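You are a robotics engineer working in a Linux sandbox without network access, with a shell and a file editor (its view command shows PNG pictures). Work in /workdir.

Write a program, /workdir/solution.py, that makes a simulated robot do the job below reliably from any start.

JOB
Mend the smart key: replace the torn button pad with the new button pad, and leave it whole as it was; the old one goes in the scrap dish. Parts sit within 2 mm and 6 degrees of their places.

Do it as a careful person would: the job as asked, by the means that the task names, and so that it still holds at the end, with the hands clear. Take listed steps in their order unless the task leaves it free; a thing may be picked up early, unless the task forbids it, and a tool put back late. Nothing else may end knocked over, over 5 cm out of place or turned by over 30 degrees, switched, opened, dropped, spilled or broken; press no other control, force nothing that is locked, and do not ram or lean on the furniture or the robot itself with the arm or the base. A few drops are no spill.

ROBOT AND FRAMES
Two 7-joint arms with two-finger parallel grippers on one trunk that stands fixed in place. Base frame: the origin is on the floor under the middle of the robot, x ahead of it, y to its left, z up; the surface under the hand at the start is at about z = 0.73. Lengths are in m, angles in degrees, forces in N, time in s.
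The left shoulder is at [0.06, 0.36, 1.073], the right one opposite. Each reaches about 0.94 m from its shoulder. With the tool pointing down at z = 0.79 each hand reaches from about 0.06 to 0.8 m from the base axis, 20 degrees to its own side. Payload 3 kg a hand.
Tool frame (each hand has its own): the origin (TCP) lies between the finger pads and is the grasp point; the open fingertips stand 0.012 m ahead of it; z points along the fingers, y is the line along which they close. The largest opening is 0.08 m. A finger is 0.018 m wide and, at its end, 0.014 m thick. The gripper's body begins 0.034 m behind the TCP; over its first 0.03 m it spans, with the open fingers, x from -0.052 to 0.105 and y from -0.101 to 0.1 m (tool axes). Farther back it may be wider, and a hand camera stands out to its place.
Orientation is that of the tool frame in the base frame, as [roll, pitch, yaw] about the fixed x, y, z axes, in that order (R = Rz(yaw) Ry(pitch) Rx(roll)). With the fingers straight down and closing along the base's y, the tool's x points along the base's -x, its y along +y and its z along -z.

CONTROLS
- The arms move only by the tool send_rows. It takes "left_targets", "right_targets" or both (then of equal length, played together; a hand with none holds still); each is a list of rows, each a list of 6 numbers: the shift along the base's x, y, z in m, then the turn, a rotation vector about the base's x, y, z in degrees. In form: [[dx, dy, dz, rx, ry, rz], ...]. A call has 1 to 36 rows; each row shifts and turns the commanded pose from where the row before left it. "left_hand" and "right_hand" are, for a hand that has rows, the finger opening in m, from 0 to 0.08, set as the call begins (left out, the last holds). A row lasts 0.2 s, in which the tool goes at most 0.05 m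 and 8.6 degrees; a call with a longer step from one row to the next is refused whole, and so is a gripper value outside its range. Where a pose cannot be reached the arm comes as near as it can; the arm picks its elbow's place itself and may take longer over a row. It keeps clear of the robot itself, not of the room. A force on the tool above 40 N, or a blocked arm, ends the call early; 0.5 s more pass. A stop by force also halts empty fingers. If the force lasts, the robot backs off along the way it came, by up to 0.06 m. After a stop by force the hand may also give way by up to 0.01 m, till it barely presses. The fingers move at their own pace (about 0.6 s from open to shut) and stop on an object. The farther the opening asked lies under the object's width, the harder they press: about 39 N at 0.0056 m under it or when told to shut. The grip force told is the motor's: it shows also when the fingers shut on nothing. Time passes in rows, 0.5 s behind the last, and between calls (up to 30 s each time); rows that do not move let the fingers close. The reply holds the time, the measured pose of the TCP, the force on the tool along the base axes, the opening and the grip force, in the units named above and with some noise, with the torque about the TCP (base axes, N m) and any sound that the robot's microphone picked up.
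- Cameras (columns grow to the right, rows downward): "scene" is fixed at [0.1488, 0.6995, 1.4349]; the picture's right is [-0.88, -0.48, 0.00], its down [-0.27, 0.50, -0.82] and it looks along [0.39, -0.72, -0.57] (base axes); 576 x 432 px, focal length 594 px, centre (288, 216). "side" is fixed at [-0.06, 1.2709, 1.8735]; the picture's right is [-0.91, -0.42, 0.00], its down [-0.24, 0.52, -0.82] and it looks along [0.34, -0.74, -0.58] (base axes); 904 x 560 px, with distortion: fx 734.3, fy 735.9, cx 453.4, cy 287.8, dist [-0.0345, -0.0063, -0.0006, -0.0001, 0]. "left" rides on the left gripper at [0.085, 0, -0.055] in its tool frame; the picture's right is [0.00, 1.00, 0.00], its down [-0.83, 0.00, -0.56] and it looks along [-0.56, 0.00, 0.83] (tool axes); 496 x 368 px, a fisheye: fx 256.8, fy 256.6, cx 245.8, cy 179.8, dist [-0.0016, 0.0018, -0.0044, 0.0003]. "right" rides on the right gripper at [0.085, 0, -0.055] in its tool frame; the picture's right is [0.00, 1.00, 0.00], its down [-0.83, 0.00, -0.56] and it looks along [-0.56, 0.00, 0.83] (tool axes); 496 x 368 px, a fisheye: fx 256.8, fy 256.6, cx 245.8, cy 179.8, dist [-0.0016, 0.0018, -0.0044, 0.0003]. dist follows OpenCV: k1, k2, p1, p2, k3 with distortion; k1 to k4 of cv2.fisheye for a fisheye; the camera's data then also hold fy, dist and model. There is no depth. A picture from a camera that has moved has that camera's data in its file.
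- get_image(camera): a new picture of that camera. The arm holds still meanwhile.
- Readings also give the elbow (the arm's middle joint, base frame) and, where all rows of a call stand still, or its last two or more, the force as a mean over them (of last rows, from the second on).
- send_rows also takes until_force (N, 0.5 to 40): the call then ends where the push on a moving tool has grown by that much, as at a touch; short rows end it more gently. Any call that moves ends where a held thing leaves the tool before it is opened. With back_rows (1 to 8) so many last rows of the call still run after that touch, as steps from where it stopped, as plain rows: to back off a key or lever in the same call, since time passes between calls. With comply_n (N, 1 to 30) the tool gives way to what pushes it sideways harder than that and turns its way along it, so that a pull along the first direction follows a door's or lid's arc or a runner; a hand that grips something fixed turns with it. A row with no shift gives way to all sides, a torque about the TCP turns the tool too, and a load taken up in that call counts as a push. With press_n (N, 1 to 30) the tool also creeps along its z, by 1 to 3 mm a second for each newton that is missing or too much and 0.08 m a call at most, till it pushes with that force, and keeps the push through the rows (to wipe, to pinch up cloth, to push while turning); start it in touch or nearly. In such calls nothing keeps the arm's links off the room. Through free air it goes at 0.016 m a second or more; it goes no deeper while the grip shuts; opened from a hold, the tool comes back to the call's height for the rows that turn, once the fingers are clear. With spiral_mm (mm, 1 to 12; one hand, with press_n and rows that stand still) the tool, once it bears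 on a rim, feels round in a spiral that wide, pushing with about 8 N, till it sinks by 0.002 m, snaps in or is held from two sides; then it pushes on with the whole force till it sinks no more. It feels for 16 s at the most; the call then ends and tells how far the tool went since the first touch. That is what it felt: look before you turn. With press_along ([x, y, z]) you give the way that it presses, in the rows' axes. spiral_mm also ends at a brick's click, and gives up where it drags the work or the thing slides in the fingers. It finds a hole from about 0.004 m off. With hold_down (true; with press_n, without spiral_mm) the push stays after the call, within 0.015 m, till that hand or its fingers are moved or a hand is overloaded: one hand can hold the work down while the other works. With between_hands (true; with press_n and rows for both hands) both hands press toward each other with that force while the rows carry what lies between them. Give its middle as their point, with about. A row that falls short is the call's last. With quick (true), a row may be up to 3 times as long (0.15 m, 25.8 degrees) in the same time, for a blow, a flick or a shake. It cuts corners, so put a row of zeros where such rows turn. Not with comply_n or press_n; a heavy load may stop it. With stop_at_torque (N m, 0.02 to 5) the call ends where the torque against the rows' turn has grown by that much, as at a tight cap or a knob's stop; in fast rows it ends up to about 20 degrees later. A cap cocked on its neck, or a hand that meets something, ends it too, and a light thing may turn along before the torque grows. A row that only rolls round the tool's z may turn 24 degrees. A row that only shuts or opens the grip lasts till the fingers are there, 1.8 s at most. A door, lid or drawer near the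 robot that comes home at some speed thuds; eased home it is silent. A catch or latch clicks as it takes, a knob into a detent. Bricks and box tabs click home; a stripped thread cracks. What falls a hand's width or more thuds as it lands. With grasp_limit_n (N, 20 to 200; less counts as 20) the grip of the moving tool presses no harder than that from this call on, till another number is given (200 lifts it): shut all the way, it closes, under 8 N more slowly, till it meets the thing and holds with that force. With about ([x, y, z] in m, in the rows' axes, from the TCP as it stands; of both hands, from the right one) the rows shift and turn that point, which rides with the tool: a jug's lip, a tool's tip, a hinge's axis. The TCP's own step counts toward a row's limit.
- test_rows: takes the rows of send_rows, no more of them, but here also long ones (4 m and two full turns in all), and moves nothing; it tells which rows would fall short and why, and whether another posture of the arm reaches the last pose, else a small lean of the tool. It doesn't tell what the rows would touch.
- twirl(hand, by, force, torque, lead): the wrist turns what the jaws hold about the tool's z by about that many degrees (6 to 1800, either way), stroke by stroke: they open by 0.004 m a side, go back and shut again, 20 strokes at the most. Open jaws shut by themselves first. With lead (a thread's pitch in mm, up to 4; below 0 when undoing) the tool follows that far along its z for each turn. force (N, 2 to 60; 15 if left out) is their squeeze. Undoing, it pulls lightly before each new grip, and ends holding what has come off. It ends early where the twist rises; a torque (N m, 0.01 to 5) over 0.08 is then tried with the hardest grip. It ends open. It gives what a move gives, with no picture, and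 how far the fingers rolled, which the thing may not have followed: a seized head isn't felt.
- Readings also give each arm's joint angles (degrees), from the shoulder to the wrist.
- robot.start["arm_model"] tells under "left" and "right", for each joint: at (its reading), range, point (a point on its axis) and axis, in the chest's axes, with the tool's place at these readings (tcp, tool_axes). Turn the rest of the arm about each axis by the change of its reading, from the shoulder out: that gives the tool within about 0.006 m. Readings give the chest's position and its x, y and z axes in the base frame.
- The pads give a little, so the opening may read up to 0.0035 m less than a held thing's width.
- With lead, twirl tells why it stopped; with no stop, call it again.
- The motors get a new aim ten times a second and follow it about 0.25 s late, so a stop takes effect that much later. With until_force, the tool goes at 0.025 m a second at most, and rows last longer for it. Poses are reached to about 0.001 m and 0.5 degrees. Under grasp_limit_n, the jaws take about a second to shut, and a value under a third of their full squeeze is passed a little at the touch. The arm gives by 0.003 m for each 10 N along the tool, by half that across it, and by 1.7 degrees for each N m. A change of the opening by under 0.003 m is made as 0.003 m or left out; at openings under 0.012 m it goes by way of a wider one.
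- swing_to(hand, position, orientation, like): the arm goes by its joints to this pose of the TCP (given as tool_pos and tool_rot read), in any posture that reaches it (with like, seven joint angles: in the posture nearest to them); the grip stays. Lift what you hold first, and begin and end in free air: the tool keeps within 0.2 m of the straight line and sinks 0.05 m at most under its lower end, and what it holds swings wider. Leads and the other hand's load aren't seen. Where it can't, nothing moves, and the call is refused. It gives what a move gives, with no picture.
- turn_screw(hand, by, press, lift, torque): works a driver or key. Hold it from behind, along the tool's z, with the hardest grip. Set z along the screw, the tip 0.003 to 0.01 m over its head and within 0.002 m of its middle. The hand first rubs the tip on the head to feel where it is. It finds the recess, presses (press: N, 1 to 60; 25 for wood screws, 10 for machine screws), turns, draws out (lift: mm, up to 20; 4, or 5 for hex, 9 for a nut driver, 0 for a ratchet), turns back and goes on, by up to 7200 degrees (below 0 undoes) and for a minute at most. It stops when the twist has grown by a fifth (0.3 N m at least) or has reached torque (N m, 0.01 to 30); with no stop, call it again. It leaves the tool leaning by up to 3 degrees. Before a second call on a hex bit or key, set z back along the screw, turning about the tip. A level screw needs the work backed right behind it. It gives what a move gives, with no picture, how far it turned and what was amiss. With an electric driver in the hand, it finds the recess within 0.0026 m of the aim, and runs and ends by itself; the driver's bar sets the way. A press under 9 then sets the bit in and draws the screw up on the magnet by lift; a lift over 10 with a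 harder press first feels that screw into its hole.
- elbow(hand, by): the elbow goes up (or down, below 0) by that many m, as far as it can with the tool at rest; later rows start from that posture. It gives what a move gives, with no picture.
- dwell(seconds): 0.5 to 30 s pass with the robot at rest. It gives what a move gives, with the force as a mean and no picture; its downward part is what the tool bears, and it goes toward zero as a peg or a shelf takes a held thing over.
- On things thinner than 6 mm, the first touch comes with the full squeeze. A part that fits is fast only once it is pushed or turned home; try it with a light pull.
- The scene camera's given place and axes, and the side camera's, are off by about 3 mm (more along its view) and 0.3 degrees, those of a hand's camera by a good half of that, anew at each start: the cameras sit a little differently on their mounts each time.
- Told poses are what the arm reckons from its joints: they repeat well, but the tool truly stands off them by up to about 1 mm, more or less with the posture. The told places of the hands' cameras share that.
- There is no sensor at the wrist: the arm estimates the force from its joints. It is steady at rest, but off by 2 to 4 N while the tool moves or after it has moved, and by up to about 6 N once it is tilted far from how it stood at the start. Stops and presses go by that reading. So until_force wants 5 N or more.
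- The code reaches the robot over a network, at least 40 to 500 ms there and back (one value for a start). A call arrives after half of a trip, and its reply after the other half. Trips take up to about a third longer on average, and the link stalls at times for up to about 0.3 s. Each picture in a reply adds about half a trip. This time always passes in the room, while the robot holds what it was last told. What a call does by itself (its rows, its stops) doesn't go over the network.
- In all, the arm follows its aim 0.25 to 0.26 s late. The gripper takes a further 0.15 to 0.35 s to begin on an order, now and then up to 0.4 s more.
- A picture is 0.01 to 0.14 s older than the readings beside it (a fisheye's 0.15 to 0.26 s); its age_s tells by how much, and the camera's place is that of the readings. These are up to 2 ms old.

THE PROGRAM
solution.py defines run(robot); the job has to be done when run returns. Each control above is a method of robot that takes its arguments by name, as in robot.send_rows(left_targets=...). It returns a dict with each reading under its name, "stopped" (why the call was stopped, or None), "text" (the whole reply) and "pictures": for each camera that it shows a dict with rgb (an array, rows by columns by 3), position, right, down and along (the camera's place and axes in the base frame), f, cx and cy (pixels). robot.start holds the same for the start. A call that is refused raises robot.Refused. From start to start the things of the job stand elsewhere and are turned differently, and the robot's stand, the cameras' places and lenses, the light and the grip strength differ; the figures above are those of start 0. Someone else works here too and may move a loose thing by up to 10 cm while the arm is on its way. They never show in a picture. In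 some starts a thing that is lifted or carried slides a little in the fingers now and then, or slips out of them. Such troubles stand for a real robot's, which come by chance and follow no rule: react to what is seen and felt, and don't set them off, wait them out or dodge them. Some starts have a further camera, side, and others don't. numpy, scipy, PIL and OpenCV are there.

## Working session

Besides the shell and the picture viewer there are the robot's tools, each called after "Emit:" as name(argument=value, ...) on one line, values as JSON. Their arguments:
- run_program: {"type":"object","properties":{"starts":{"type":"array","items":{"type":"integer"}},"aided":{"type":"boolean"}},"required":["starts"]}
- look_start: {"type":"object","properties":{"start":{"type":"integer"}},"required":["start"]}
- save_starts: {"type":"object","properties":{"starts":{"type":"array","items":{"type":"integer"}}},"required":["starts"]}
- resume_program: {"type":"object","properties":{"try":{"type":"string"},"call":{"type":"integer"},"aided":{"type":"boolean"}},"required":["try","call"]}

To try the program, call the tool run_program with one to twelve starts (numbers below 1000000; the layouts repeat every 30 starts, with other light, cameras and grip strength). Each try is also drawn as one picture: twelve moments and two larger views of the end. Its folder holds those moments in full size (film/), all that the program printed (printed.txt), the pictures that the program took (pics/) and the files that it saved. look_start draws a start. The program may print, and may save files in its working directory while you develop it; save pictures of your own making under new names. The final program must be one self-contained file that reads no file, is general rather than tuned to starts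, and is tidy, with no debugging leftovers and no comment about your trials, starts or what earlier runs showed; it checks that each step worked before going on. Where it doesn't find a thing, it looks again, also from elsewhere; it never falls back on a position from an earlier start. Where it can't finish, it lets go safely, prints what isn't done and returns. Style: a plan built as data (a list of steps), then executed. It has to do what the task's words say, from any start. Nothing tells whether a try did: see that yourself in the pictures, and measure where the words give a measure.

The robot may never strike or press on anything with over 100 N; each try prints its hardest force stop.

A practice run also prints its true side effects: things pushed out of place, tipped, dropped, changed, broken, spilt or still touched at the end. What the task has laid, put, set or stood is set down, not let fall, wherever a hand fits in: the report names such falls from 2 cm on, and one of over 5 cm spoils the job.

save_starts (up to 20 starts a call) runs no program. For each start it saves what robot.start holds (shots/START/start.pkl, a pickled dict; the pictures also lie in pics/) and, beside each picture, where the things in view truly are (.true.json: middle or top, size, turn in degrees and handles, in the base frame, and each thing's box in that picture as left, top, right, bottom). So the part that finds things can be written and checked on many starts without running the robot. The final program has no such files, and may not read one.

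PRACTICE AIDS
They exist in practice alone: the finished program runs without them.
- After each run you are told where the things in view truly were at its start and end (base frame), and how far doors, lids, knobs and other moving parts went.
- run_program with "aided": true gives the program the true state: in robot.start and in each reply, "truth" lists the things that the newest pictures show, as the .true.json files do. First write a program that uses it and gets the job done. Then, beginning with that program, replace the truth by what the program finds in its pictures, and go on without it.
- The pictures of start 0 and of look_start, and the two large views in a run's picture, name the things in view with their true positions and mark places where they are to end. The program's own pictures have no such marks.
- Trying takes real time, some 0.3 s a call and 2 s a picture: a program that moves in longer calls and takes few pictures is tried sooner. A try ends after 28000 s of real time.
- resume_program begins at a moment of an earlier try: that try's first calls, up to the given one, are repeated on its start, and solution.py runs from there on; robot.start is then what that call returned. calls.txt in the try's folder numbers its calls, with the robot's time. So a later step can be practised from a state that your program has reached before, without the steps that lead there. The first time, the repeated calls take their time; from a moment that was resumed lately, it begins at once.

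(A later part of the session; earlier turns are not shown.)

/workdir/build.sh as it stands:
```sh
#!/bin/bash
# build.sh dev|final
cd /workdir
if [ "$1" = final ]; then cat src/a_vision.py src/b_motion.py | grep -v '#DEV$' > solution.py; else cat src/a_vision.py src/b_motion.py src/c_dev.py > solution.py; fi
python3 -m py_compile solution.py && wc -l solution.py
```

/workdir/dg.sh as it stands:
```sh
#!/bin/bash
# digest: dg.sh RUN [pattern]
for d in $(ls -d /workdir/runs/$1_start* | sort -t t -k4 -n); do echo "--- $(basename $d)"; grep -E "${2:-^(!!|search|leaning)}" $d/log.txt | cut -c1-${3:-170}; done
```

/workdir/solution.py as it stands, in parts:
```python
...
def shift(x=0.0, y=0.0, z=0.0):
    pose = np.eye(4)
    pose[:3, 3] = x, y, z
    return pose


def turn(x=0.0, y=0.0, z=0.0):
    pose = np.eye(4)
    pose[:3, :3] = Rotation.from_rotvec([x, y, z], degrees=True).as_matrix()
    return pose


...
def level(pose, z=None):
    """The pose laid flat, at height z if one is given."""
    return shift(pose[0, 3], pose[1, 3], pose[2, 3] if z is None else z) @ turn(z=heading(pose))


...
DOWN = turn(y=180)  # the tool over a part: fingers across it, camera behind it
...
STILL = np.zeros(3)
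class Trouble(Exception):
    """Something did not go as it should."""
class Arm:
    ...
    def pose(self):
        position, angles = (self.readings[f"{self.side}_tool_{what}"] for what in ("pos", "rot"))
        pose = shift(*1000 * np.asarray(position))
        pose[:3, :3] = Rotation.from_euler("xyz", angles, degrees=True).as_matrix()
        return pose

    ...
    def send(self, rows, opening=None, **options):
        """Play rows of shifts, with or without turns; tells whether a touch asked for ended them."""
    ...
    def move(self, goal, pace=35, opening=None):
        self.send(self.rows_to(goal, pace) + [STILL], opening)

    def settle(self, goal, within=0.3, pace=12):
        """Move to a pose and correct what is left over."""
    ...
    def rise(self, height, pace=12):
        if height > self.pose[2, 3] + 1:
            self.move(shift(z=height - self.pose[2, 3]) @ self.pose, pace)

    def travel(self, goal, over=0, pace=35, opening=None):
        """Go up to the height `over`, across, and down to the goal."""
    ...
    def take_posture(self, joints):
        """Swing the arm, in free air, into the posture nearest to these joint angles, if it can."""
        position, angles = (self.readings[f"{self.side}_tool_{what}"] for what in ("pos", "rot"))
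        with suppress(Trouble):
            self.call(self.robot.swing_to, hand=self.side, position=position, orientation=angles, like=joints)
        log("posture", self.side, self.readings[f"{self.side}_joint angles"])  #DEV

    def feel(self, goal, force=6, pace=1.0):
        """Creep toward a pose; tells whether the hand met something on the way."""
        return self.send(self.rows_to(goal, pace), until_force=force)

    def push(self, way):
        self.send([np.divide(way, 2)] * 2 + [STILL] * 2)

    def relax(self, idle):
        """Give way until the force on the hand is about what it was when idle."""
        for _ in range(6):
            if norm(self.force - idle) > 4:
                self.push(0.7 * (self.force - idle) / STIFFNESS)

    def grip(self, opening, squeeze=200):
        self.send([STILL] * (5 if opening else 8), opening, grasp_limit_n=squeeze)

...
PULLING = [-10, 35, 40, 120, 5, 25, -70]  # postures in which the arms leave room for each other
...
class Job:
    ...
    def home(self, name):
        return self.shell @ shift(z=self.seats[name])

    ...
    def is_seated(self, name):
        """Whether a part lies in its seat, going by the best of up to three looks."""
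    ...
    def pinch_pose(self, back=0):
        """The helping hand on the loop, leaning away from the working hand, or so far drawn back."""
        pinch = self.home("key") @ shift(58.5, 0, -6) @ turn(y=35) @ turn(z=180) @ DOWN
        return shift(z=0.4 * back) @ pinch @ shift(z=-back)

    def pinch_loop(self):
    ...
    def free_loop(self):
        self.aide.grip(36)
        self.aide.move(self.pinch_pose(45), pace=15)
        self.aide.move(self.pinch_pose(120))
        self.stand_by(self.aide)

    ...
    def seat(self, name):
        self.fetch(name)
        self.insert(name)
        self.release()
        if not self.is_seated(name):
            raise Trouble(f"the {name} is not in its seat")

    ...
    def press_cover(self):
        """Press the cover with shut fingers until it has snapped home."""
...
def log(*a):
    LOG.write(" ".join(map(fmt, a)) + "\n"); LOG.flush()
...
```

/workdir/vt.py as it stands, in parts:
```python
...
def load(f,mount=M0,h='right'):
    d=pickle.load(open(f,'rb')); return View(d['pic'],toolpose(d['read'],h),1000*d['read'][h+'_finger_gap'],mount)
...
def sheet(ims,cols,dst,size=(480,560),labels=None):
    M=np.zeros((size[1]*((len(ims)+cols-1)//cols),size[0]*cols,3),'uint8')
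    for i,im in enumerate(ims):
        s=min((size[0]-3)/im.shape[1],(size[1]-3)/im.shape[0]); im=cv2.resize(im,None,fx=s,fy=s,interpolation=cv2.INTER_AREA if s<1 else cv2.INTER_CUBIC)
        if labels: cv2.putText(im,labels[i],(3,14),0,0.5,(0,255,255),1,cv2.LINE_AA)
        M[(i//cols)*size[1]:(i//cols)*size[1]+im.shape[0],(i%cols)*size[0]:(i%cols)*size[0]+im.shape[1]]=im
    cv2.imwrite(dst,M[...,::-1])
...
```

View /workdir/runs/063_start84/film.png

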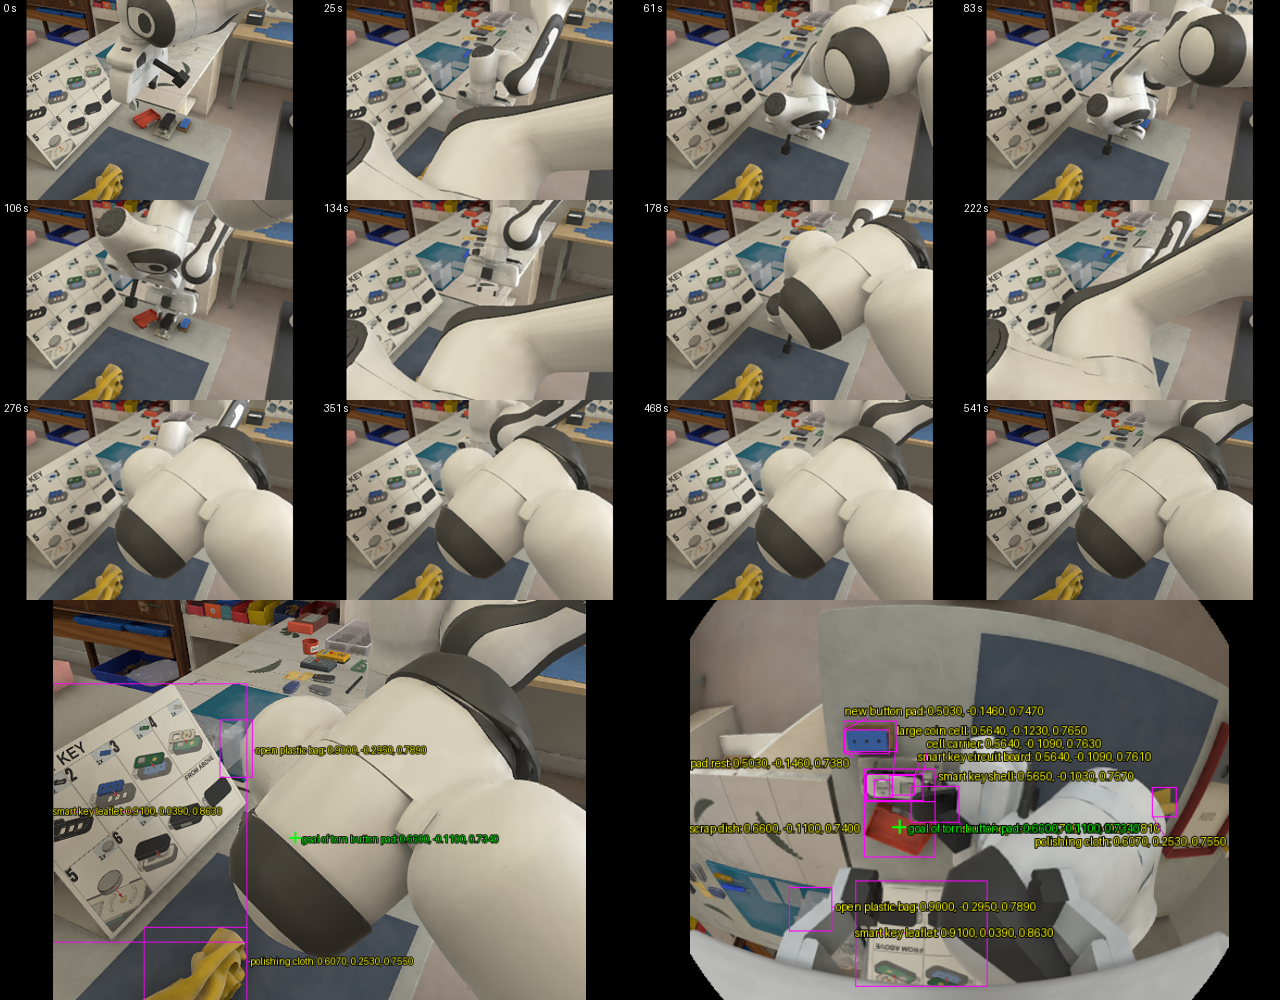

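```bash
cd /workdir && ls -la src/ old_* | head -60; for r in 042 044 061 063; do for d in runs/${r}_start*; do echo "$(basename $d): $(grep -m1 -E '^      #[0-9]+ l n8' $d/log.txt | grep -oE 'g [0-9.]+/[0-9]+') | $(sed -n '/== pull the cover/,/== lay the cover/p' $d/log.txt | grep -E '^(pull|!!)' | cut -c1-62 | tr '\n' '|')"; done; done
```

```text
-rw-r--r-- 1 agent agent 14979 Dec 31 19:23 old_a_vision_v2.py
-rw-r--r-- 1 agent agent 15519 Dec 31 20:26 old_a_vision_v3.py
-rw-r--r-- 1 agent agent 15519 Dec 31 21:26 old_a_vision_v4.py
-rw-r--r-- 1 agent agent 16113 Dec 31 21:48 old_a_vision_v5.py
-rw-r--r-- 1 agent agent 16113 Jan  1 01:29 old_a_vision_v6.py
-rw-r--r-- 1 agent agent 16113 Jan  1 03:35 old_a_vision_v7.py
-rw-r--r-- 1 agent agent 22052 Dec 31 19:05 old_b_motion_v1.py
-rw-r--r-- 1 agent agent 29406 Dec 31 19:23 old_b_motion_v2.py
-rw-r--r-- 1 agent agent 32039 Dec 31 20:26 old_b_motion_v3.py
-rw-r--r-- 1 agent agent 34064 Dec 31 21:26 old_b_motion_v4.py
-rw-r--r-- 1 agent agent 36656 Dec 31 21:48 old_b_motion_v5.py
-rw-r--r-- 1 agent agent 37072 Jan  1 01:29 old_b_motion_v6.py
-rw-r--r-- 1 agent agent 38515 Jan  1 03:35 old_b_motion_v7.py

src/:
total 100
drwxr-xr-x 2 agent agent  4096 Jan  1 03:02 .
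drwxr-xr-x 9 agent agent  4096 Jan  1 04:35 ..
-rw-r--r-- 1 agent agent 16113 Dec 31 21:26 a_vision.py
-rw-r--r-- 1 agent agent 38515 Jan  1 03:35 b_motion.py
-rw-r--r-- 1 agent agent  2615 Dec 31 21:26 c_dev.py
-rw-r--r-- 1 agent agent    82 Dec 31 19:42 x_apart.py
-rw-r--r-- 1 agent agent   669 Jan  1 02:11 x_badpull.py
-rw-r--r-- 1 agent agent  1704 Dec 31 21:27 x_drop.py
-rw-r--r-- 1 agent agent   393 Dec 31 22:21 x_prof.py
-rw-r--r-- 1 agent agent  1238 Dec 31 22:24 x_pull.py
-rw-r--r-- 1 agent agent   206 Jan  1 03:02 x_retry.py
-rw-r--r-- 1 agent agent    17 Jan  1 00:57 x_short.py
-rw-r--r-- 1 agent agent   767 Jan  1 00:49 x_side.py
042_start39: g 24.7/32 | pull 17.01 [0.8, 2.4, -1.3] [-5.4, 17.9, 9.4] False|
042_start46: g 80.1/0 | pull 17.39 [0.2, 0.0, 0.6] [-2.9, 15.0, 7.5] False|
042_start49: g 24.8/31 | pull 17.28 [-0.8, 0.9, 0.1] [-5.5, 15.5, 6.9] False|
042_start50: g 25.0/21 | pull 16.69 [1.4, 0.5, -0.3] [-2.3, 14.7, 7.7] False|
042_start51: g 24.6/42 | pull 16.71 [0.7, 0.4, -0.7] [-3.3, 14.7, 8.8] False|
042_start52: g 24.9/38 | pull 16.92 [-1.3, 0.1, -1.2] [-5.0, 17.2, 9.9] False|
042_start58: g 24.6/37 | pull 16.69 [0.8, 0.0, -1.0] [-3.0, 14.6, 7.8] False|
042_start59: g 80.0/0 | pull 16.87 [-0.8, -0.1, 0.2] [-3.6, 15.1, 8.2] False|
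044_start61: g 24.8/31 | pull 16.74 [-1.1, 2.1, -0.9] [-2.4, 13.9, 9.4] False|
044_start62: g 24.8/36 | pull 7.64 [8.5, 2.6, -18.1] [-8.6, 16.5, 12.2] True|!! the cover does not come off|pull 16.64 [0.8, 0.1, -1.4] [-4.3, 15.1, 7.3] False|
044_start63: g 80.0/0 | !! stopped in row 6 (left hand): the force on the tool passed |
044_start64: g 24.5/38 | pull 16.41 [0.7, -0.2, -0.3] [-3.6, 15.8, 9.5] False|
044_start65: g 24.6/39 | pull 16.60 [-0.1, -0.9, -1.3] [-2.9, 16.9, 8.9] False|
044_start66: g 24.7/32 | pull 17.66 [0.4, 0.4, 0.6] [-5.9, 16.1, 7.7] False|
044_start67: g 24.8/22 | pull 7.92 [5.2, 2.9, -18.9] [-7.5, 15.3, 12.6] True|!! the cover does not come off|pull 16.82 [0.0, -1.8, -1.4] [-2.5, 13.7, 7.9] False|
044_start68: g 24.6/42 | pull 16.47 [0.0, 1.6, -1.9] [-3.1, 17.2, 9.5] False|
044_start69: g 24.9/21 | pull 16.68 [1.3, 1.4, 0.0] [-3.0, 16.0, 8.0] False|
044_start70: g 24.7/34 | pull 16.58 [1.5, 1.5, 0.3] [-6.2, 17.2, 9.6] False|
044_start71: g 25.0/20 | pull 14.14 [-0.1, -3.7, -7.3] [-2.0, 7.7, 9.8] True|!! the cover does not come off|!! the left hand does not get where it should|!! the left hand does not get where it should|pull 16.24 [-1.5, 1.3, -2.1] [-3.4, 16.2, 6.4] False|
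044_start72: g 24.8/28 | pull 17.34 [1.2, 0.8, -0.2] [-5.2, 16.8, 7.0] False|
061_start63: g 80.0/0 | pull 16.87 [-0.5, 0.6, 0.2] [-2.5, 14.5, 8.1] False|
061_start67: g 24.8/23 | pull 7.01 [8.2, 4.0, -19.6] [-7.3, 15.8, 12.2] True|!! the cover does not come off|pull 17.01 [0.0, 0.5, -0.1] [-3.2, 14.4, 8.8] False|
061_start71: g 25.0/20 | pull 16.92 [-0.3, 0.2, -1.7] [-3.7, 15.3, 7.0] False|
061_start75: g 24.8/29 | pull 16.93 [1.0, 0.0, -1.1] [-6.4, 15.3, 7.3] False|
061_start76: g 24.7/36 | pull 16.66 [-0.3, 0.3, -3.7] [-5.2, 16.9, 10.3] False|
061_start77: g 24.5/39 | pull 16.31 [0.8, 2.1, -1.5] [-3.7, 18.0, 9.0] False|
061_start78: g 24.6/31 | pull 16.56 [-0.6, 0.6, -1.8] [-6.3, 17.6, 9.0] False|
061_start79: g 24.8/37 | pull 16.79 [-0.8, 2.9, 0.5] [-6.3, 16.1, 7.8] False|
061_start80: g 79.9/0 | pull 16.29 [-0.1, -0.8, -0.2] [-2.0, 15.6, 8.9] False|
061_start81: g 24.8/31 | pull 16.72 [0.2, -0.7, -1.4] [-3.9, 16.4, 9.2] False|
063_start83: g 25.0/23 | pull 16.92 [-1.0, -1.1, -0.5] [-3.8, 15.5, 8.0] False|
063_start84: g 24.8/21 | pull 14.94 [0.3, -4.3, -4.4] [-3.4, 8.1, 9.5] True|!! the cover does not come off|!! stopped in row 6 (left hand): the force on the tool passed |pull 17.04 [-0.5, 0.6, -0.9] [-3.6, 14.7, 7.2] False|!! stopped in row 1 (left hand): the force on the tool passed |
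063_start87: g 25.0/26 | !! stopped in row 5 (left hand): the force on the tool passed |
063_start90: g 24.8/24 | pull 15.28 [-1.4, -2.0, -4.7] [-1.4, 7.9, 9.1] True|!! the cover does not come off|pull 17.58 [0.3, 1.7, -2.7] [-1.5, 6.5, 7.9] True|!! the cover does not come off|pull 16.68 [2.1, -1.3, 0.7] [-1.7, 14.0, 5.6] False|
```

```bash
cd /workdir && ls runs | sed 's/_start.*//' | uniq -c | tr '\n' ' '; echo; ls runs/063_start84/*.pkl | head -12; cat vt.py | head -40; cat drop.sh
```

```text
      1 003       1 004       1 005       1 006       1 007       1 008       1 009       1 010       1 011       1 012       1 013       1 014       1 016       3 017       8 018       3 019       3 020       1 021       1 022       1 023       1 024       2 025       4 026      10 027       9 028       5 029       5 030      12 031       1 032       1 033       1 034       1 035       1 036       1 037      10 038       1 039       1 040       6 041       8 042       5 043      12 044       1 045       1 046       1 047       1 048       6 049       6 050       1 051       1 052       1 053       1 054       1 055       1 056       1 057       1 058       1 059       1 060      10 061      12 062       4 063 
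runs/063_start84/p001.pkl
runs/063_start84/p006.pkl
runs/063_start84/p008.pkl
runs/063_start84/p012.pkl
runs/063_start84/p015.pkl
runs/063_start84/p018.pkl
runs/063_start84/p022.pkl
runs/063_start84/p061.pkl
runs/063_start84/p065.pkl
runs/063_start84/p102.pkl
runs/063_start84/p106.pkl
runs/063_start84/p139.pkl
import sys,pickle,time,numpy as np,cv2,importlib.util
from scipy.spatial.transform import Rotation
exec(open('/workdir/src/a_vision.py').read())
np.set_printoptions(precision=2,suppress=True,linewidth=170)
def toolpose(r,h):
    T=shift(*1000*np.array(r[h+'_tool_pos'])); T[:3,:3]=Rotation.from_euler('xyz',r[h+'_tool_rot'],degrees=True).as_matrix(); return T
M0=shift(85.61,-0.3,-57.06)@turn(0.01,0.04,-0.1)@turn(y=-34.27)@turn(z=90)
def load(f,mount=M0,h='right'):
    d=pickle.load(open(f,'rb')); return View(d['pic'],toolpose(d['read'],h),1000*d['read'][h+'_finger_gap'],mount)
def draw(view,items,sc=3,box=None,gamma=0.7,on_hand=False):
    im=cv2.resize((255*(view.rgb/255)**gamma).astype('uint8'),None,fx=sc,fy=sc,interpolation=cv2.INTER_CUBIC)
    allp=[]
    for edges,pose in items:
        P,F,A,t=view.find_edges(edges,pose,1.5,on_hand)
        if not len(P): continue
        at=view.pixels(apply(pose,P)); m=np.abs(((at-F)*A).sum(1)); allp.append(at)
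        for a,tt,mm in zip(at,t,m):
            cv2.circle(im,tuple(np.round(((a+.5)*sc-.5)*8).astype(int)),10,(0,255,0) if tt>.5 and mm<.8 else (255,255,0) if tt>.2 and mm<.8 else (255,0,0),-1,cv2.LINE_AA,3)
    if box is None and allp:
        a=np.vstack(allp); box=np.r_[np.maximum(a.min(0)-18,0),a.max(0)+18].astype(int)
    return im if box is None else im[box[1]*sc:box[3]*sc,box[0]*sc:box[2]*sc]
def sheet(ims,cols,dst,size=(480,560),labels=None):
    M=np.zeros((size[1]*((len(ims)+cols-1)//cols),size[0]*cols,3),'uint8')
    for i,im in enumerate(ims):
        s=min((size[0]-3)/im.shape[1],(size[1]-3)/im.shape[0]); im=cv2.resize(im,None,fx=s,fy=s,interpolation=cv2.INTER_AREA if s<1 else cv2.INTER_CUBIC)
        if labels: cv2.putText(im,labels[i],(3,14),0,0.5,(0,255,255),1,cv2.LINE_AA)
        M[(i//cols)*size[1]:(i//cols)*size[1]+im.shape[0],(i%cols)*size[0]:(i%cols)*size[0]+im.shape[1]]=im
    cv2.imwrite(dst,M[...,::-1])
def show(P): return np.r_[P[:3,3],heading(P),as_six(inv(level(P))@P)[3:5]]
import re
def mount_of(run,side='right'):
    for l in open(run+'/log.txt'):
        m=re.match(r'mount %s \[(.*)\] (.*)'%side,l)
        if m and float(m.group(2))>0.8: break
    f=sorted(__import__('glob').glob(run+'/p[0-9]*.pkl'))
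    for g in f:
        d=pickle.load(open(g,'rb'))
        if d['side']==side:
            r=true_mount(d['pic'],1000*d['read'][side+'_finger_gap'])
            if r.support>0.8: return r.pose
#!/bin/bash
cd /workdir; ./build.sh dev && sed "s/DROPS_HERE/$1/" src/x_drop.py >> solution.py
```

```bash
cd /workdir && cat src/x_pull.py src/x_side.py src/x_short.py src/x_prof.py; ls runs/063_start83/*.pkl | tr '\n' ' '; python3 - <<'E'
exec(open('/workdir/vt.py').read())
import glob
fs=sorted(glob.glob('/workdir/runs/063_start83/p[0-9]*.pkl'))
ims=[]
for f in fs[3:7]+fs[-16:-8]:
    d=pickle.load(open(f,'rb')); im=d['pic']['rgb']
    ims.append((255*(im[20:330,110:390]/255)**0.6).astype('uint8'))
sheet(ims,4,'/workdir/tmp_sheet.png',size=(400,440),labels=[f[-8:-4] for f in fs[3:7]+fs[-16:-8]])
E
```

```text
def pull_exp(self, PUSH=18, HIGH=-1.5, TILT=30, AHEAD=16, DOWNP=0.3):
    work, aide = self.work, self.aide
    key = self.places["key"] = shift(465.1, -60.0, 770.1) @ turn(z=89.7)
    self.shell = key @ shift(z=-PARTS["cover"].seat)
    grasp = key @ shift(AHEAD, 0, HIGH) @ turn(y=-TILT) @ DOWN
    work.travel(shift(z=35) @ grasp, self.clear, opening=52)
    work.settle(grasp, within=0.4)
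    self.pinch_loop()
    f0 = aide.force.copy()
    log("X work idle", work.force)
    way = key[:3, :3] @ (-1, 0, -DOWNP)
    for _ in range(10):
        aide.push(2 * way)
        push = (aide.force - f0) @ key[:3, 0]
        log("X push", push, aide.force - f0, apply(inv(key), aide.pose[:3, 3]), work.force)
        if push > PUSH: break
    w0 = work.force.copy()
    work.grip(45); log("X near", work.gap, work.pose[:3, 3]); work.grip(0)
    start = work.pose[2, 3]
    log("X grip", work.gap, work.pose[:3, 3], work.force - w0)
    for k in range(16):
        work.push((0, 0, 1))
        log("X pull", k + 1, work.pose[2, 3] - start, work.force - w0, aide.force - f0, apply(inv(key), aide.pose[:3, 3]), self.latched)
        if work.pose[2, 3] - start > 3: break
    work.picture(); aide.picture()
PLAN = [("exp", pull_exp)]
TRIES = 1

def side_exp(self):
    work, aide = self.work, self.aide
    key = shift(465.1, -60.0, 770.1) @ turn(z=89.7)
    w0, f0, p0, P0 = work.force.copy(), aide.force.copy(), work.pose[:3, 3], work.pose
    log("X start", work.gap, p0, w0, f0)
    work.grip(0)
    log("X regrip", self.latched)
    for k, (up, roll) in enumerate([(2, 0), (1.5, 0)] + [(0, 0.7)] * 5 + [(0, -0.7)] * 10):
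        work.send([np.r_[0, 0, up, key[:3, 0] * roll] / 2] * 2 + [STILL] * 2)
        log("X step", k + 1, work.pose[:3, 3] - p0, as_six(work.pose @ inv(P0))[3:], work.force - w0, work.readings["right_torque"], aide.force - f0, work.gap, self.latched)
        if not self.latched or norm(work.force - w0) > 28 or work.pose[2, 3] - p0[2] > 3: break
PLAN = [("exp", side_exp)]
TRIES = 1

PLAN = PLAN[:6]

def prof(self):
    work, aide = self.work, self.aide
    work.travel(shift(470, -80, 1000) @ DOWN, opening=42)
    cam = shift(470, 200, 1060) @ turn(x=90)
    base = shift(470, 190, 1060) @ turn(x=-90) @ DOWN @ turn(y=20)
    eye = (base @ MOUNT)[:3, 3]
    aide.move(shift(470 - eye[0], 0, 0) @ base, opening=80)
    aide.send([STILL] * 2)
    aide.look()
PLAN = [("exp", prof)]
TRIES = 1
runs/063_start83/p001.pkl runs/063_start83/p006.pkl runs/063_start83/p008.pkl runs/063_start83/p012.pkl runs/063_start83/p015.pkl runs/063_start83/p018.pkl runs/063_start83/p022.pkl runs/063_start83/p065.pkl runs/063_start83/p069.pkl runs/063_start83/p072.pkl runs/063_start83/p075.pkl runs/063_start83/p079.pkl runs/063_start83/p099.pkl runs/063_start83/p104.pkl runs/063_start83/p108.pkl runs/063_start83/p112.pkl runs/063_start83/p116.pkl runs/063_start83/p119.pkl runs/063_start83/p123.pkl runs/063_start83/p136.pkl runs/063_start83/p137.pkl runs/063_start83/p147.pkl runs/063_start83/p151.pkl runs/063_start83/p154.pkl runs/063_start83/p158.pkl runs/063_start83/p171.pkl runs/063_start83/p183.pkl runs/063_start83/p187.pkl runs/063_start83/p190.pkl runs/063_start83/p194.pkl runs/063_start83/p208.pkl runs/063_start83/p217.pkl runs/063_start83/p220.pkl runs/063_start83/p223.pkl runs/063_start83/p227.pkl runs/063_start83/p239.pkl runs/063_start83/p251.pkl runs/063_start83/p262.pkl 
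```

View /workdir/tmp_sheet.png

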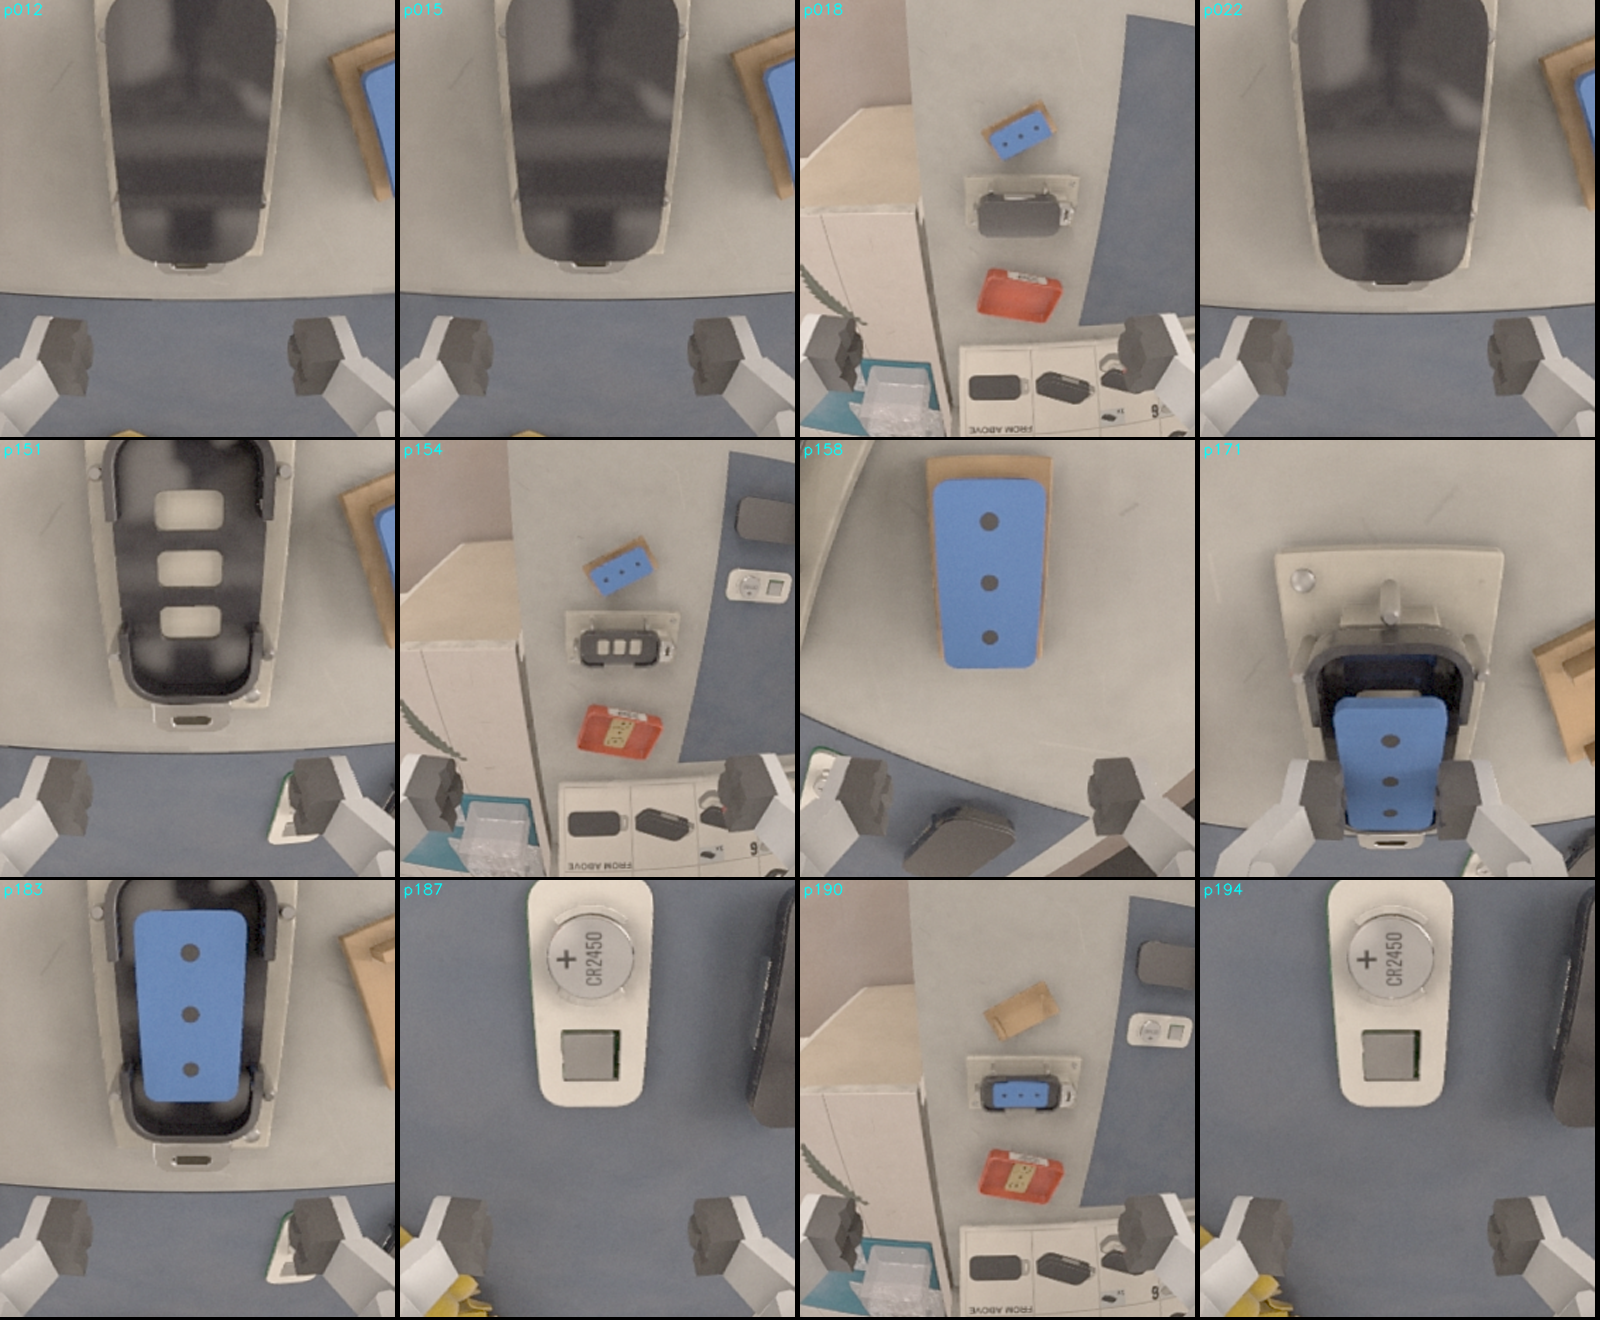

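```bash
cd /workdir && cat > src/x_brace.py <<'E'

def brace_exp(self):
    work, aide = self.work, self.aide
    key = self.home("key")
    first = True
    for P in VARIANTS:
        ahead, high, lean = P.get("grasp", (8.5, 4.5, 27))
        grasp = key @ shift(ahead, 0, high) @ turn(y=-lean) @ DOWN
        try:
            if first:
                work.travel(shift(z=140) @ grasp, opening=52)
                work.take_posture(PULLING)
                work.move(shift(z=35) @ grasp)
                work.settle(grasp, within=0.4)
                self.pinch_loop()
                first = False
            else:
                work.settle(grasp, within=0.4)
                aide.settle(self.pinch_pose(), within=0.4)
                aide.grip(0)
            wi, ai = work.force, aide.force
            loc = lambda f: f @ key[:3, :3]
            aide.push(key[:3, :3] @ P["push"])
            work.grip(0)
            popped = not self.latched
            if popped:
                work.grip(work.gap + 8); work.grip(0)
            z0, trace, stop = work.pose[2, 3], [], ""
            braced = loc(aide.force - ai)
            try:
                for rows in P["pull"]:
                    work.send([key[:3, :3] @ r for r in rows])
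                    trace.append("(%.1f %s %s)" % (work.pose[2, 3] - z0, loc(work.force - wi).round(0).astype(int).tolist(), loc(aide.force - ai).round(0).astype(int).tolist()))
                    if not self.latched or work.pose[2, 3] - z0 > 5: break
            except Trouble as t:
                stop = "STOP " + str(t)[:40]
            free = not self.latched
            log("X", P["name"], "FREE" if free else "FAIL", "grip", work.readings["right_grip_force"], "sq" * popped, braced.round(0), stop, *trace)
            aide.relax(ai)
            if free:
                aide.settle(self.pinch_pose(), within=0.8, pace=2)
                work.move(shift(z=4) @ grasp, pace=3)
                work.feel(shift(z=-8) @ grasp, force=18)
                work.relax(wi)
                work.grip(52)
            else:
                work.move(grasp, pace=3)
                work.relax(wi)
                work.grip(52)
                aide.settle(self.pinch_pose(), within=0.8, pace=2)
            aide.grip(36)
            if not free or not self.latched: raise Trouble("reset")
        except Trouble as t:
            log("X reset", t)
            for _ in range(3):
                with suppress(Trouble):
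                    work.grip(52); self.free_loop(); break
            work.rise(self.clear)
            if not self.latched: self.press_cover()
            if not self.is_seated("key"): self.seat("key")
            self.shell = level(self.places["key"], self.shell[2, 3])
            key, first = self.home("key"), True
SLOW = [[(0, 0, 1), (0, 0, 1), STILL, STILL]] * 12
VARIANTS = VARIANTS_HERE
PLAN = PLAN[:4] + [("exp", brace_exp)]
TRIES = 1
E
cat > brace.sh <<'E'
#!/bin/bash
cd /workdir; ./build.sh dev && python3 - "$1" <<'P'
import sys
open('/workdir/solution.py','a').write(open('/workdir/src/x_brace.py').read().replace('VARIANTS_HERE',sys.argv[1]))
P
python3 -m py_compile solution.py
E
chmod +x brace.sh; ./brace.sh '[dict(name="slow9",push=(-9,0,-3),pull=SLOW),dict(name="slow13",push=(-13,0,-3),pull=SLOW),dict(name="slow9",push=(-9,0,-3),pull=SLOW),dict(name="slow13",push=(-13,0,-3),pull=SLOW),dict(name="slow13d0",push=(-13,0,0),pull=SLOW)]'
```

```text
1205 solution.py
```

Emit:
run_program(starts=[84,90,67,62], aided=true)

```text
start 84: the program ran to its end; ended at 332 s after 188 calls; force stops 0; side effects: none; picture: runs/064_start84/film.png
truly, at the start (base frame, m): new button pad middle [0.503, -0.146, 0.747], turned -88.0 degrees; smart key cover middle [0.565, -0.11, 0.763], turned -90.0 degrees; scrap top [0.66, -0.11, 0.734], turned -115.0 degrees; polishing cloth middle [0.607, 0.253, 0.755], its own corners [[0.564, 0.228, 0.748], [0.618, 0.155, 0.733], [0.66, 0.252, 0.733], [0.544, 0.366, 0.733]], 22% lying open; smart key shell middle [0.565, -0.103, 0.757], turned -90.0 degrees; pad rest middle [0.503, -0.146, 0.738], turned -88.0 degrees; scrap dish middle [0.66, -0.11, 0.74], turned -115.0 degrees
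truly, at the end (base frame, m): new button pad middle [0.503, -0.146, 0.747], turned -88.0 degrees; smart key cover middle [0.565, -0.11, 0.763], turned -89.0 degrees; scrap top [0.66, -0.11, 0.734], turned -115.0 degrees; smart key shell middle [0.565, -0.104, 0.757], turned -89.0 degrees; pad rest middle [0.503, -0.146, 0.738], turned -88.0 degrees; scrap dish middle [0.66, -0.11, 0.74], turned -115.0 degrees; care kit case middle [0.55, 0.545, 0.744], turned -90.0 degrees; polishing cloth middle [0.607, 0.253, 0.755], its own corners [[0.564, 0.228, 0.748], [0.618, 0.155, 0.733], [0.66, 0.252, 0.733], [0.544, 0.366, 0.733]], 22% lying open; smart key leaflet middle [0.91, 0.039, 0.863], turned -89.0 degrees; open plastic bag middle [0.9, -0.295, 0.789]
The key is mended.

start 90: the program ran to its end; ended at 381 s after 247 calls; force stops 0; side effects: none; picture: runs/064_start90/film.png
truly, at the start (base frame, m): new button pad middle [0.331, -0.014, 0.747], turned -62.0 degrees; smart key cover middle [0.465, -0.01, 0.763], turned -90.0 degrees; scrap top [0.607, -0.016, 0.734], turned -87.0 degrees; polishing cloth middle [0.507, 0.353, 0.755], its own corners [[0.464, 0.328, 0.748], [0.518, 0.255, 0.733], [0.56, 0.352, 0.733], [0.444, 0.466, 0.733]], 22% lying open; smart key shell middle [0.465, -0.003, 0.757], turned -90.0 degrees; open plastic bag middle [0.8, -0.195, 0.789]; small plastic bag middle [0.808, -0.302, 0.744]; small plastic bag middle [0.813, -0.385, 0.744]; scrap dish middle [0.607, -0.016, 0.74], turned -87.0 degrees; smart key leaflet middle [0.806, 0.136, 0.863], turned -91.0 degrees; pad rest middle [0.331, -0.014, 0.738], turned -62.0 degrees; yellow screwdriver middle [0.795, -0.507, 0.75], turned 92.0 degrees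; blue screwdriver middle [0.836, -0.505, 0.749], turned 98.0 degrees
truly, at the end (base frame, m): new button pad middle [0.331, -0.014, 0.747], turned -62.0 degrees; smart key cover middle [0.464, -0.01, 0.763], turned -89.0 degrees; scrap top [0.607, -0.016, 0.734], turned -87.0 degrees; smart key shell middle [0.464, -0.004, 0.757], turned -90.0 degrees; pad rest middle [0.331, -0.014, 0.738], turned -62.0 degrees; scrap dish middle [0.607, -0.016, 0.74], turned -87.0 degrees; care kit case middle [0.45, 0.645, 0.744], turned -90.0 degrees; polishing cloth middle [0.507, 0.353, 0.755], its own corners [[0.464, 0.328, 0.748], [0.518, 0.255, 0.733], [0.56, 0.352, 0.733], [0.444, 0.466, 0.733]], 22% lying open; smart key leaflet middle [0.806, 0.136, 0.863], turned -91.0 degrees; open plastic bag middle [0.8, -0.195, 0.789]
The key is mended.

start 67: the program ran to its end; ended at 377 s after 223 calls; force stops 0; side effects: none; picture: runs/064_start67/film.png
truly, at the start (base frame, m): new button pad middle [0.516, 0.013, 0.747], turned -80.0 degrees; smart key cover middle [0.615, 0.04, 0.763], turned -90.0 degrees; scrap top [0.74, 0.022, 0.734], turned -76.0 degrees; smart key shell middle [0.615, 0.047, 0.757], turned -90.0 degrees; pad rest middle [0.516, 0.013, 0.738], turned -80.0 degrees; polishing cloth middle [0.657, 0.403, 0.755], its own corners [[0.614, 0.378, 0.748], [0.668, 0.305, 0.733], [0.71, 0.402, 0.733], [0.594, 0.516, 0.733]], 22% lying open
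truly, at the end (base frame, m): new button pad middle [0.516, 0.013, 0.747], turned -80.0 degrees; smart key cover middle [0.615, 0.04, 0.763], turned -91.0 degrees; scrap top [0.74, 0.022, 0.734], turned -76.0 degrees; smart key shell middle [0.615, 0.046, 0.757], turned -90.0 degrees; pad rest middle [0.516, 0.013, 0.738], turned -80.0 degrees; scrap dish middle [0.74, 0.022, 0.74], turned -76.0 degrees; polishing cloth middle [0.657, 0.403, 0.755], its own corners [[0.614, 0.378, 0.748], [0.668, 0.305, 0.733], [0.71, 0.402, 0.733], [0.594, 0.516, 0.733]], 22% lying open; smart key leaflet middle [0.958, 0.148, 0.863], turned -92.0 degrees; care kit case middle [0.6, 0.695, 0.744], turned -90.0 degrees; open plastic bag middle [0.95, -0.145, 0.789]
The key is mended.

start 62: the program ran to its end; ended at 246 s after 139 calls; force stops 1, the hardest at 40 N; side effects: none; picture: runs/064_start62/film.png
truly, at the start (base frame, m): new button pad middle [0.496, -0.033, 0.747], turned -103.0 degrees; smart key cover middle [0.615, -0.01, 0.763], turned -90.0 degrees; scrap top [0.72, -0.034, 0.734], turned -105.0 degrees; smart key shell middle [0.615, -0.003, 0.757], turned -90.0 degrees; pad rest middle [0.496, -0.033, 0.738], turned -103.0 degrees; polishing cloth middle [0.657, 0.353, 0.755], its own corners [[0.614, 0.328, 0.748], [0.668, 0.255, 0.733], [0.71, 0.352, 0.733], [0.594, 0.466, 0.733]], 22% lying open; scrap dish middle [0.72, -0.034, 0.74], turned -105.0 degrees; smart key leaflet middle [0.952, 0.133, 0.863], turned -89.0 degrees; open plastic bag middle [0.95, -0.195, 0.789]
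truly, at the end (base frame, m): new button pad middle [0.496, -0.033, 0.747], turned -103.0 degrees; smart key cover middle [0.615, -0.01, 0.763], turned -91.0 degrees; scrap top [0.72, -0.034, 0.734], turned -105.0 degrees; smart key shell middle [0.615, -0.004, 0.757], turned -91.0 degrees; scrap dish middle [0.72, -0.034, 0.74], turned -105.0 degrees; pad rest middle [0.496, -0.033, 0.738], turned -103.0 degrees; polishing cloth middle [0.657, 0.353, 0.755], its own corners [[0.614, 0.328, 0.748], [0.668, 0.255, 0.733], [0.71, 0.352, 0.733], [0.594, 0.466, 0.733]], 22% lying open; smart key leaflet middle [0.952, 0.133, 0.863], turned -89.0 degrees; open plastic bag middle [0.95, -0.195, 0.789]
The key is mended.
```

```bash
cd /workdir && ./dg.sh 064 '^(X|!!)' 520
```

```text
--- 064_start62
X slow9 FREE grip 36.10 sq [15.0, 5.0, 7.0] STOP stopped in row 3 (left hand): the force  (0.0 [2, -5, -4] [15, 5, 7]) (0.2 [3, -6, -8] [15, 6, 7]) (0.3 [4, -7, -13] [15, 6, 8]) (0.7 [3, -6, -16] [15, 6, 9]) (1.7 [3, -7, -18] [16, 8, 11])
X slow13 FREE grip 35.60  [24.0, 8.0, 9.0]  (0.0 [1, -4, -5] [23, 8, 9]) (0.0 [2, -5, -9] [24, 8, 9]) (6.5 [-1, 1, 0] [23, 7, 9])
X slow9 FREE grip 35.80 sq [16.0, 7.0, 9.0]  (0.0 [-1, -2, -5] [16, 6, 8]) (0.0 [-2, -2, -10] [16, 7, 8]) (0.2 [-1, -4, -14] [16, 7, 9]) (1.4 [-1, -5, -17] [16, 8, 11]) (9.9 [0, 0, -1] [15, 7, 8])
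X slow13 FREE grip 35.90  [22.0, 9.0, 9.0]  (0.0 [2, -4, -1] [22, 9, 9]) (0.0 [2, -6, -5] [22, 10, 10]) (0.1 [3, -7, -9] [22, 10, 10]) (7.7 [0, -1, 1] [22, 9, 9])
X slow13d0 FREE grip 36.10  [22.0, 7.0, 2.0]  (0.0 [0, -4, -4] [22, 7, 2]) (0.2 [1, -6, -8] [22, 7, 3]) (0.5 [1, -7, -12] [22, 8, 5]) (1.2 [2, -8, -14] [22, 9, 6]) (9.7 [-1, 1, 0] [21, 6, 2])
--- 064_start67
X slow9 FREE grip 22.60  [14.0, 4.0, 8.0]  (0.1 [-1, -1, -3] [14, 4, 8]) (0.2 [-1, -2, -8] [14, 5, 8]) (0.4 [0, -3, -12] [14, 5, 9]) (1.3 [1, -5, -14] [14, 6, 12]) (2.0 [2, -5, -17] [14, 7, 13]) (12.0 [0, -1, 0] [14, 4, 8])
X reset reset
X slow13 FREE grip 22.70  [22.0, 4.0, 6.0]  (0.0 [1, -3, -2] [22, 4, 6]) (0.1 [2, -5, -6] [22, 5, 6]) (0.4 [3, -6, -10] [23, 6, 8]) (7.8 [2, -1, 0] [20, 5, 7])
X reset reset
X slow9 FREE grip 23.70  [14.0, 4.0, 8.0]  (0.1 [3, -4, -4] [14, 4, 8]) (0.1 [2, -2, -5] [14, 4, 8]) (0.2 [3, -4, -9] [15, 5, 8]) (7.5 [1, 0, -1] [14, 3, 8])
X slow13 FREE grip 23.00  [20.0, 4.0, 8.0]  (0.0 [0, -3, -2] [20, 4, 8]) (0.1 [1, -4, -6] [20, 4, 8]) (0.3 [2, -5, -10] [20, 5, 8]) (7.6 [-2, 0, -1] [20, 4, 8])
X slow13d0 FREE grip 23.50  [18.0, 3.0, 3.0]  (0.1 [0, -4, -1] [18, 3, 3]) (0.6 [-1, -4, -7] [19, 4, 5]) (1.9 [-2, -3, -9] [18, 4, 8]) (2.7 [-1, -6, -12] [19, 5, 10]) (9.4 [-11, 0, -3] [8, 1, 4])
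X reset the left hand does not get where it should
--- 064_start84
X slow9 FREE grip 20.80 sq [15.0, 5.0, 7.0]  (0.1 [-3, -1, -7] [15, 5, 8]) (0.2 [-2, -3, -12] [15, 6, 8]) (6.8 [0, 0, 0] [14, 5, 7])
X slow13 FREE grip 20.70  [22.0, 7.0, 9.0]  (0.0 [1, -5, -2] [22, 7, 10]) (0.1 [2, -7, -7] [22, 8, 10]) (5.5 [1, 1, -2] [22, 7, 9])
X slow9 FREE grip 21.00  [14.0, 5.0, 8.0]  (0.0 [1, -6, -5] [15, 5, 8]) (0.1 [1, -7, -10] [15, 6, 8]) (5.5 [0, -1, -1] [14, 5, 8])
X slow13 FREE grip 20.90  [20.0, 5.0, 8.0]  (0.1 [2, -4, -4] [21, 6, 8]) (0.2 [3, -6, -9] [21, 6, 8]) (0.5 [3, -7, -14] [21, 7, 9]) (7.7 [-1, 0, 0] [20, 5, 8])
X reset the left hand does not get where it should
X slow13d0 FREE grip 20.90  [20.0, 2.0, 2.0]  (0.1 [2, -4, -3] [20, 3, 3]) (0.6 [2, -6, -7] [21, 4, 4]) (1.3 [2, -7, -10] [21, 4, 6]) (2.4 [2, -7, -12] [21, 5, 9]) (9.2 [1, 0, 0] [19, 2, 3])
X reset the left hand does not get where it should
--- 064_start90
X slow9 FREE grip 24.20  [16.0, 1.0, 9.0]  (2.4 [0, 1, 0] [16, 1, 9])
X slow13 FREE grip 24.00  [22.0, 3.0, 8.0]  (0.0 [2, -3, -5] [22, 3, 8]) (0.2 [3, -4, -10] [22, 3, 8]) (0.7 [3, -5, -13] [21, 4, 9]) (8.3 [-1, 1, -2] [20, 3, 8])
X reset the left hand does not get where it should
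X slow9 FREE grip 24.00  [15.0, 4.0, 8.0]  (0.1 [3, -3, -5] [15, 4, 8]) (0.1 [3, -3, -7] [15, 5, 8]) (0.4 [4, -4, -12] [16, 5, 9]) (7.4 [0, 1, -1] [15, 3, 7])
X reset reset
X slow13 FREE grip 24.00  [20.0, 2.0, 5.0]  (0.1 [1, -4, -3] [20, 3, 6]) (0.2 [1, -5, -6] [20, 3, 6]) (0.8 [1, -6, -10] [20, 4, 7]) (8.3 [-2, -2, 2] [19, 4, 7])
X reset the left hand does not get where it should
X slow13d0 FREE grip 24.20  [18.0, 2.0, 2.0]  (0.3 [1, -3, -5] [18, 2, 3]) (0.5 [1, -4, -6] [18, 3, 4]) (1.3 [2, -5, -11] [18, 4, 7]) (2.6 [2, -5, -15] [16, 3, 10]) (10.0 [-1, 0, 0] [15, 1, 3])
X reset the left hand does not get where it should
```

```bash
cd /workdir && python3 - <<'E'
s=open('src/x_brace.py').read()
s=s.replace("""                aide.settle(self.pinch_pose(), within=0.8, pace=2)
                work.move(shift(z=4)""","""                work.move(shift(z=4)""")
open('src/x_brace.py','w').write(s)
E
./brace.sh '[dict(name="fast9",push=(-9,0,-3),pull=[[(0,0,3)]*4+[STILL]*2]),dict(name="slow9",push=(-9,0,-3),pull=SLOW),dict(name="slow11d5",push=(-11,0,-5),pull=SLOW)]*5'
```

```text
1205 solution.py
```

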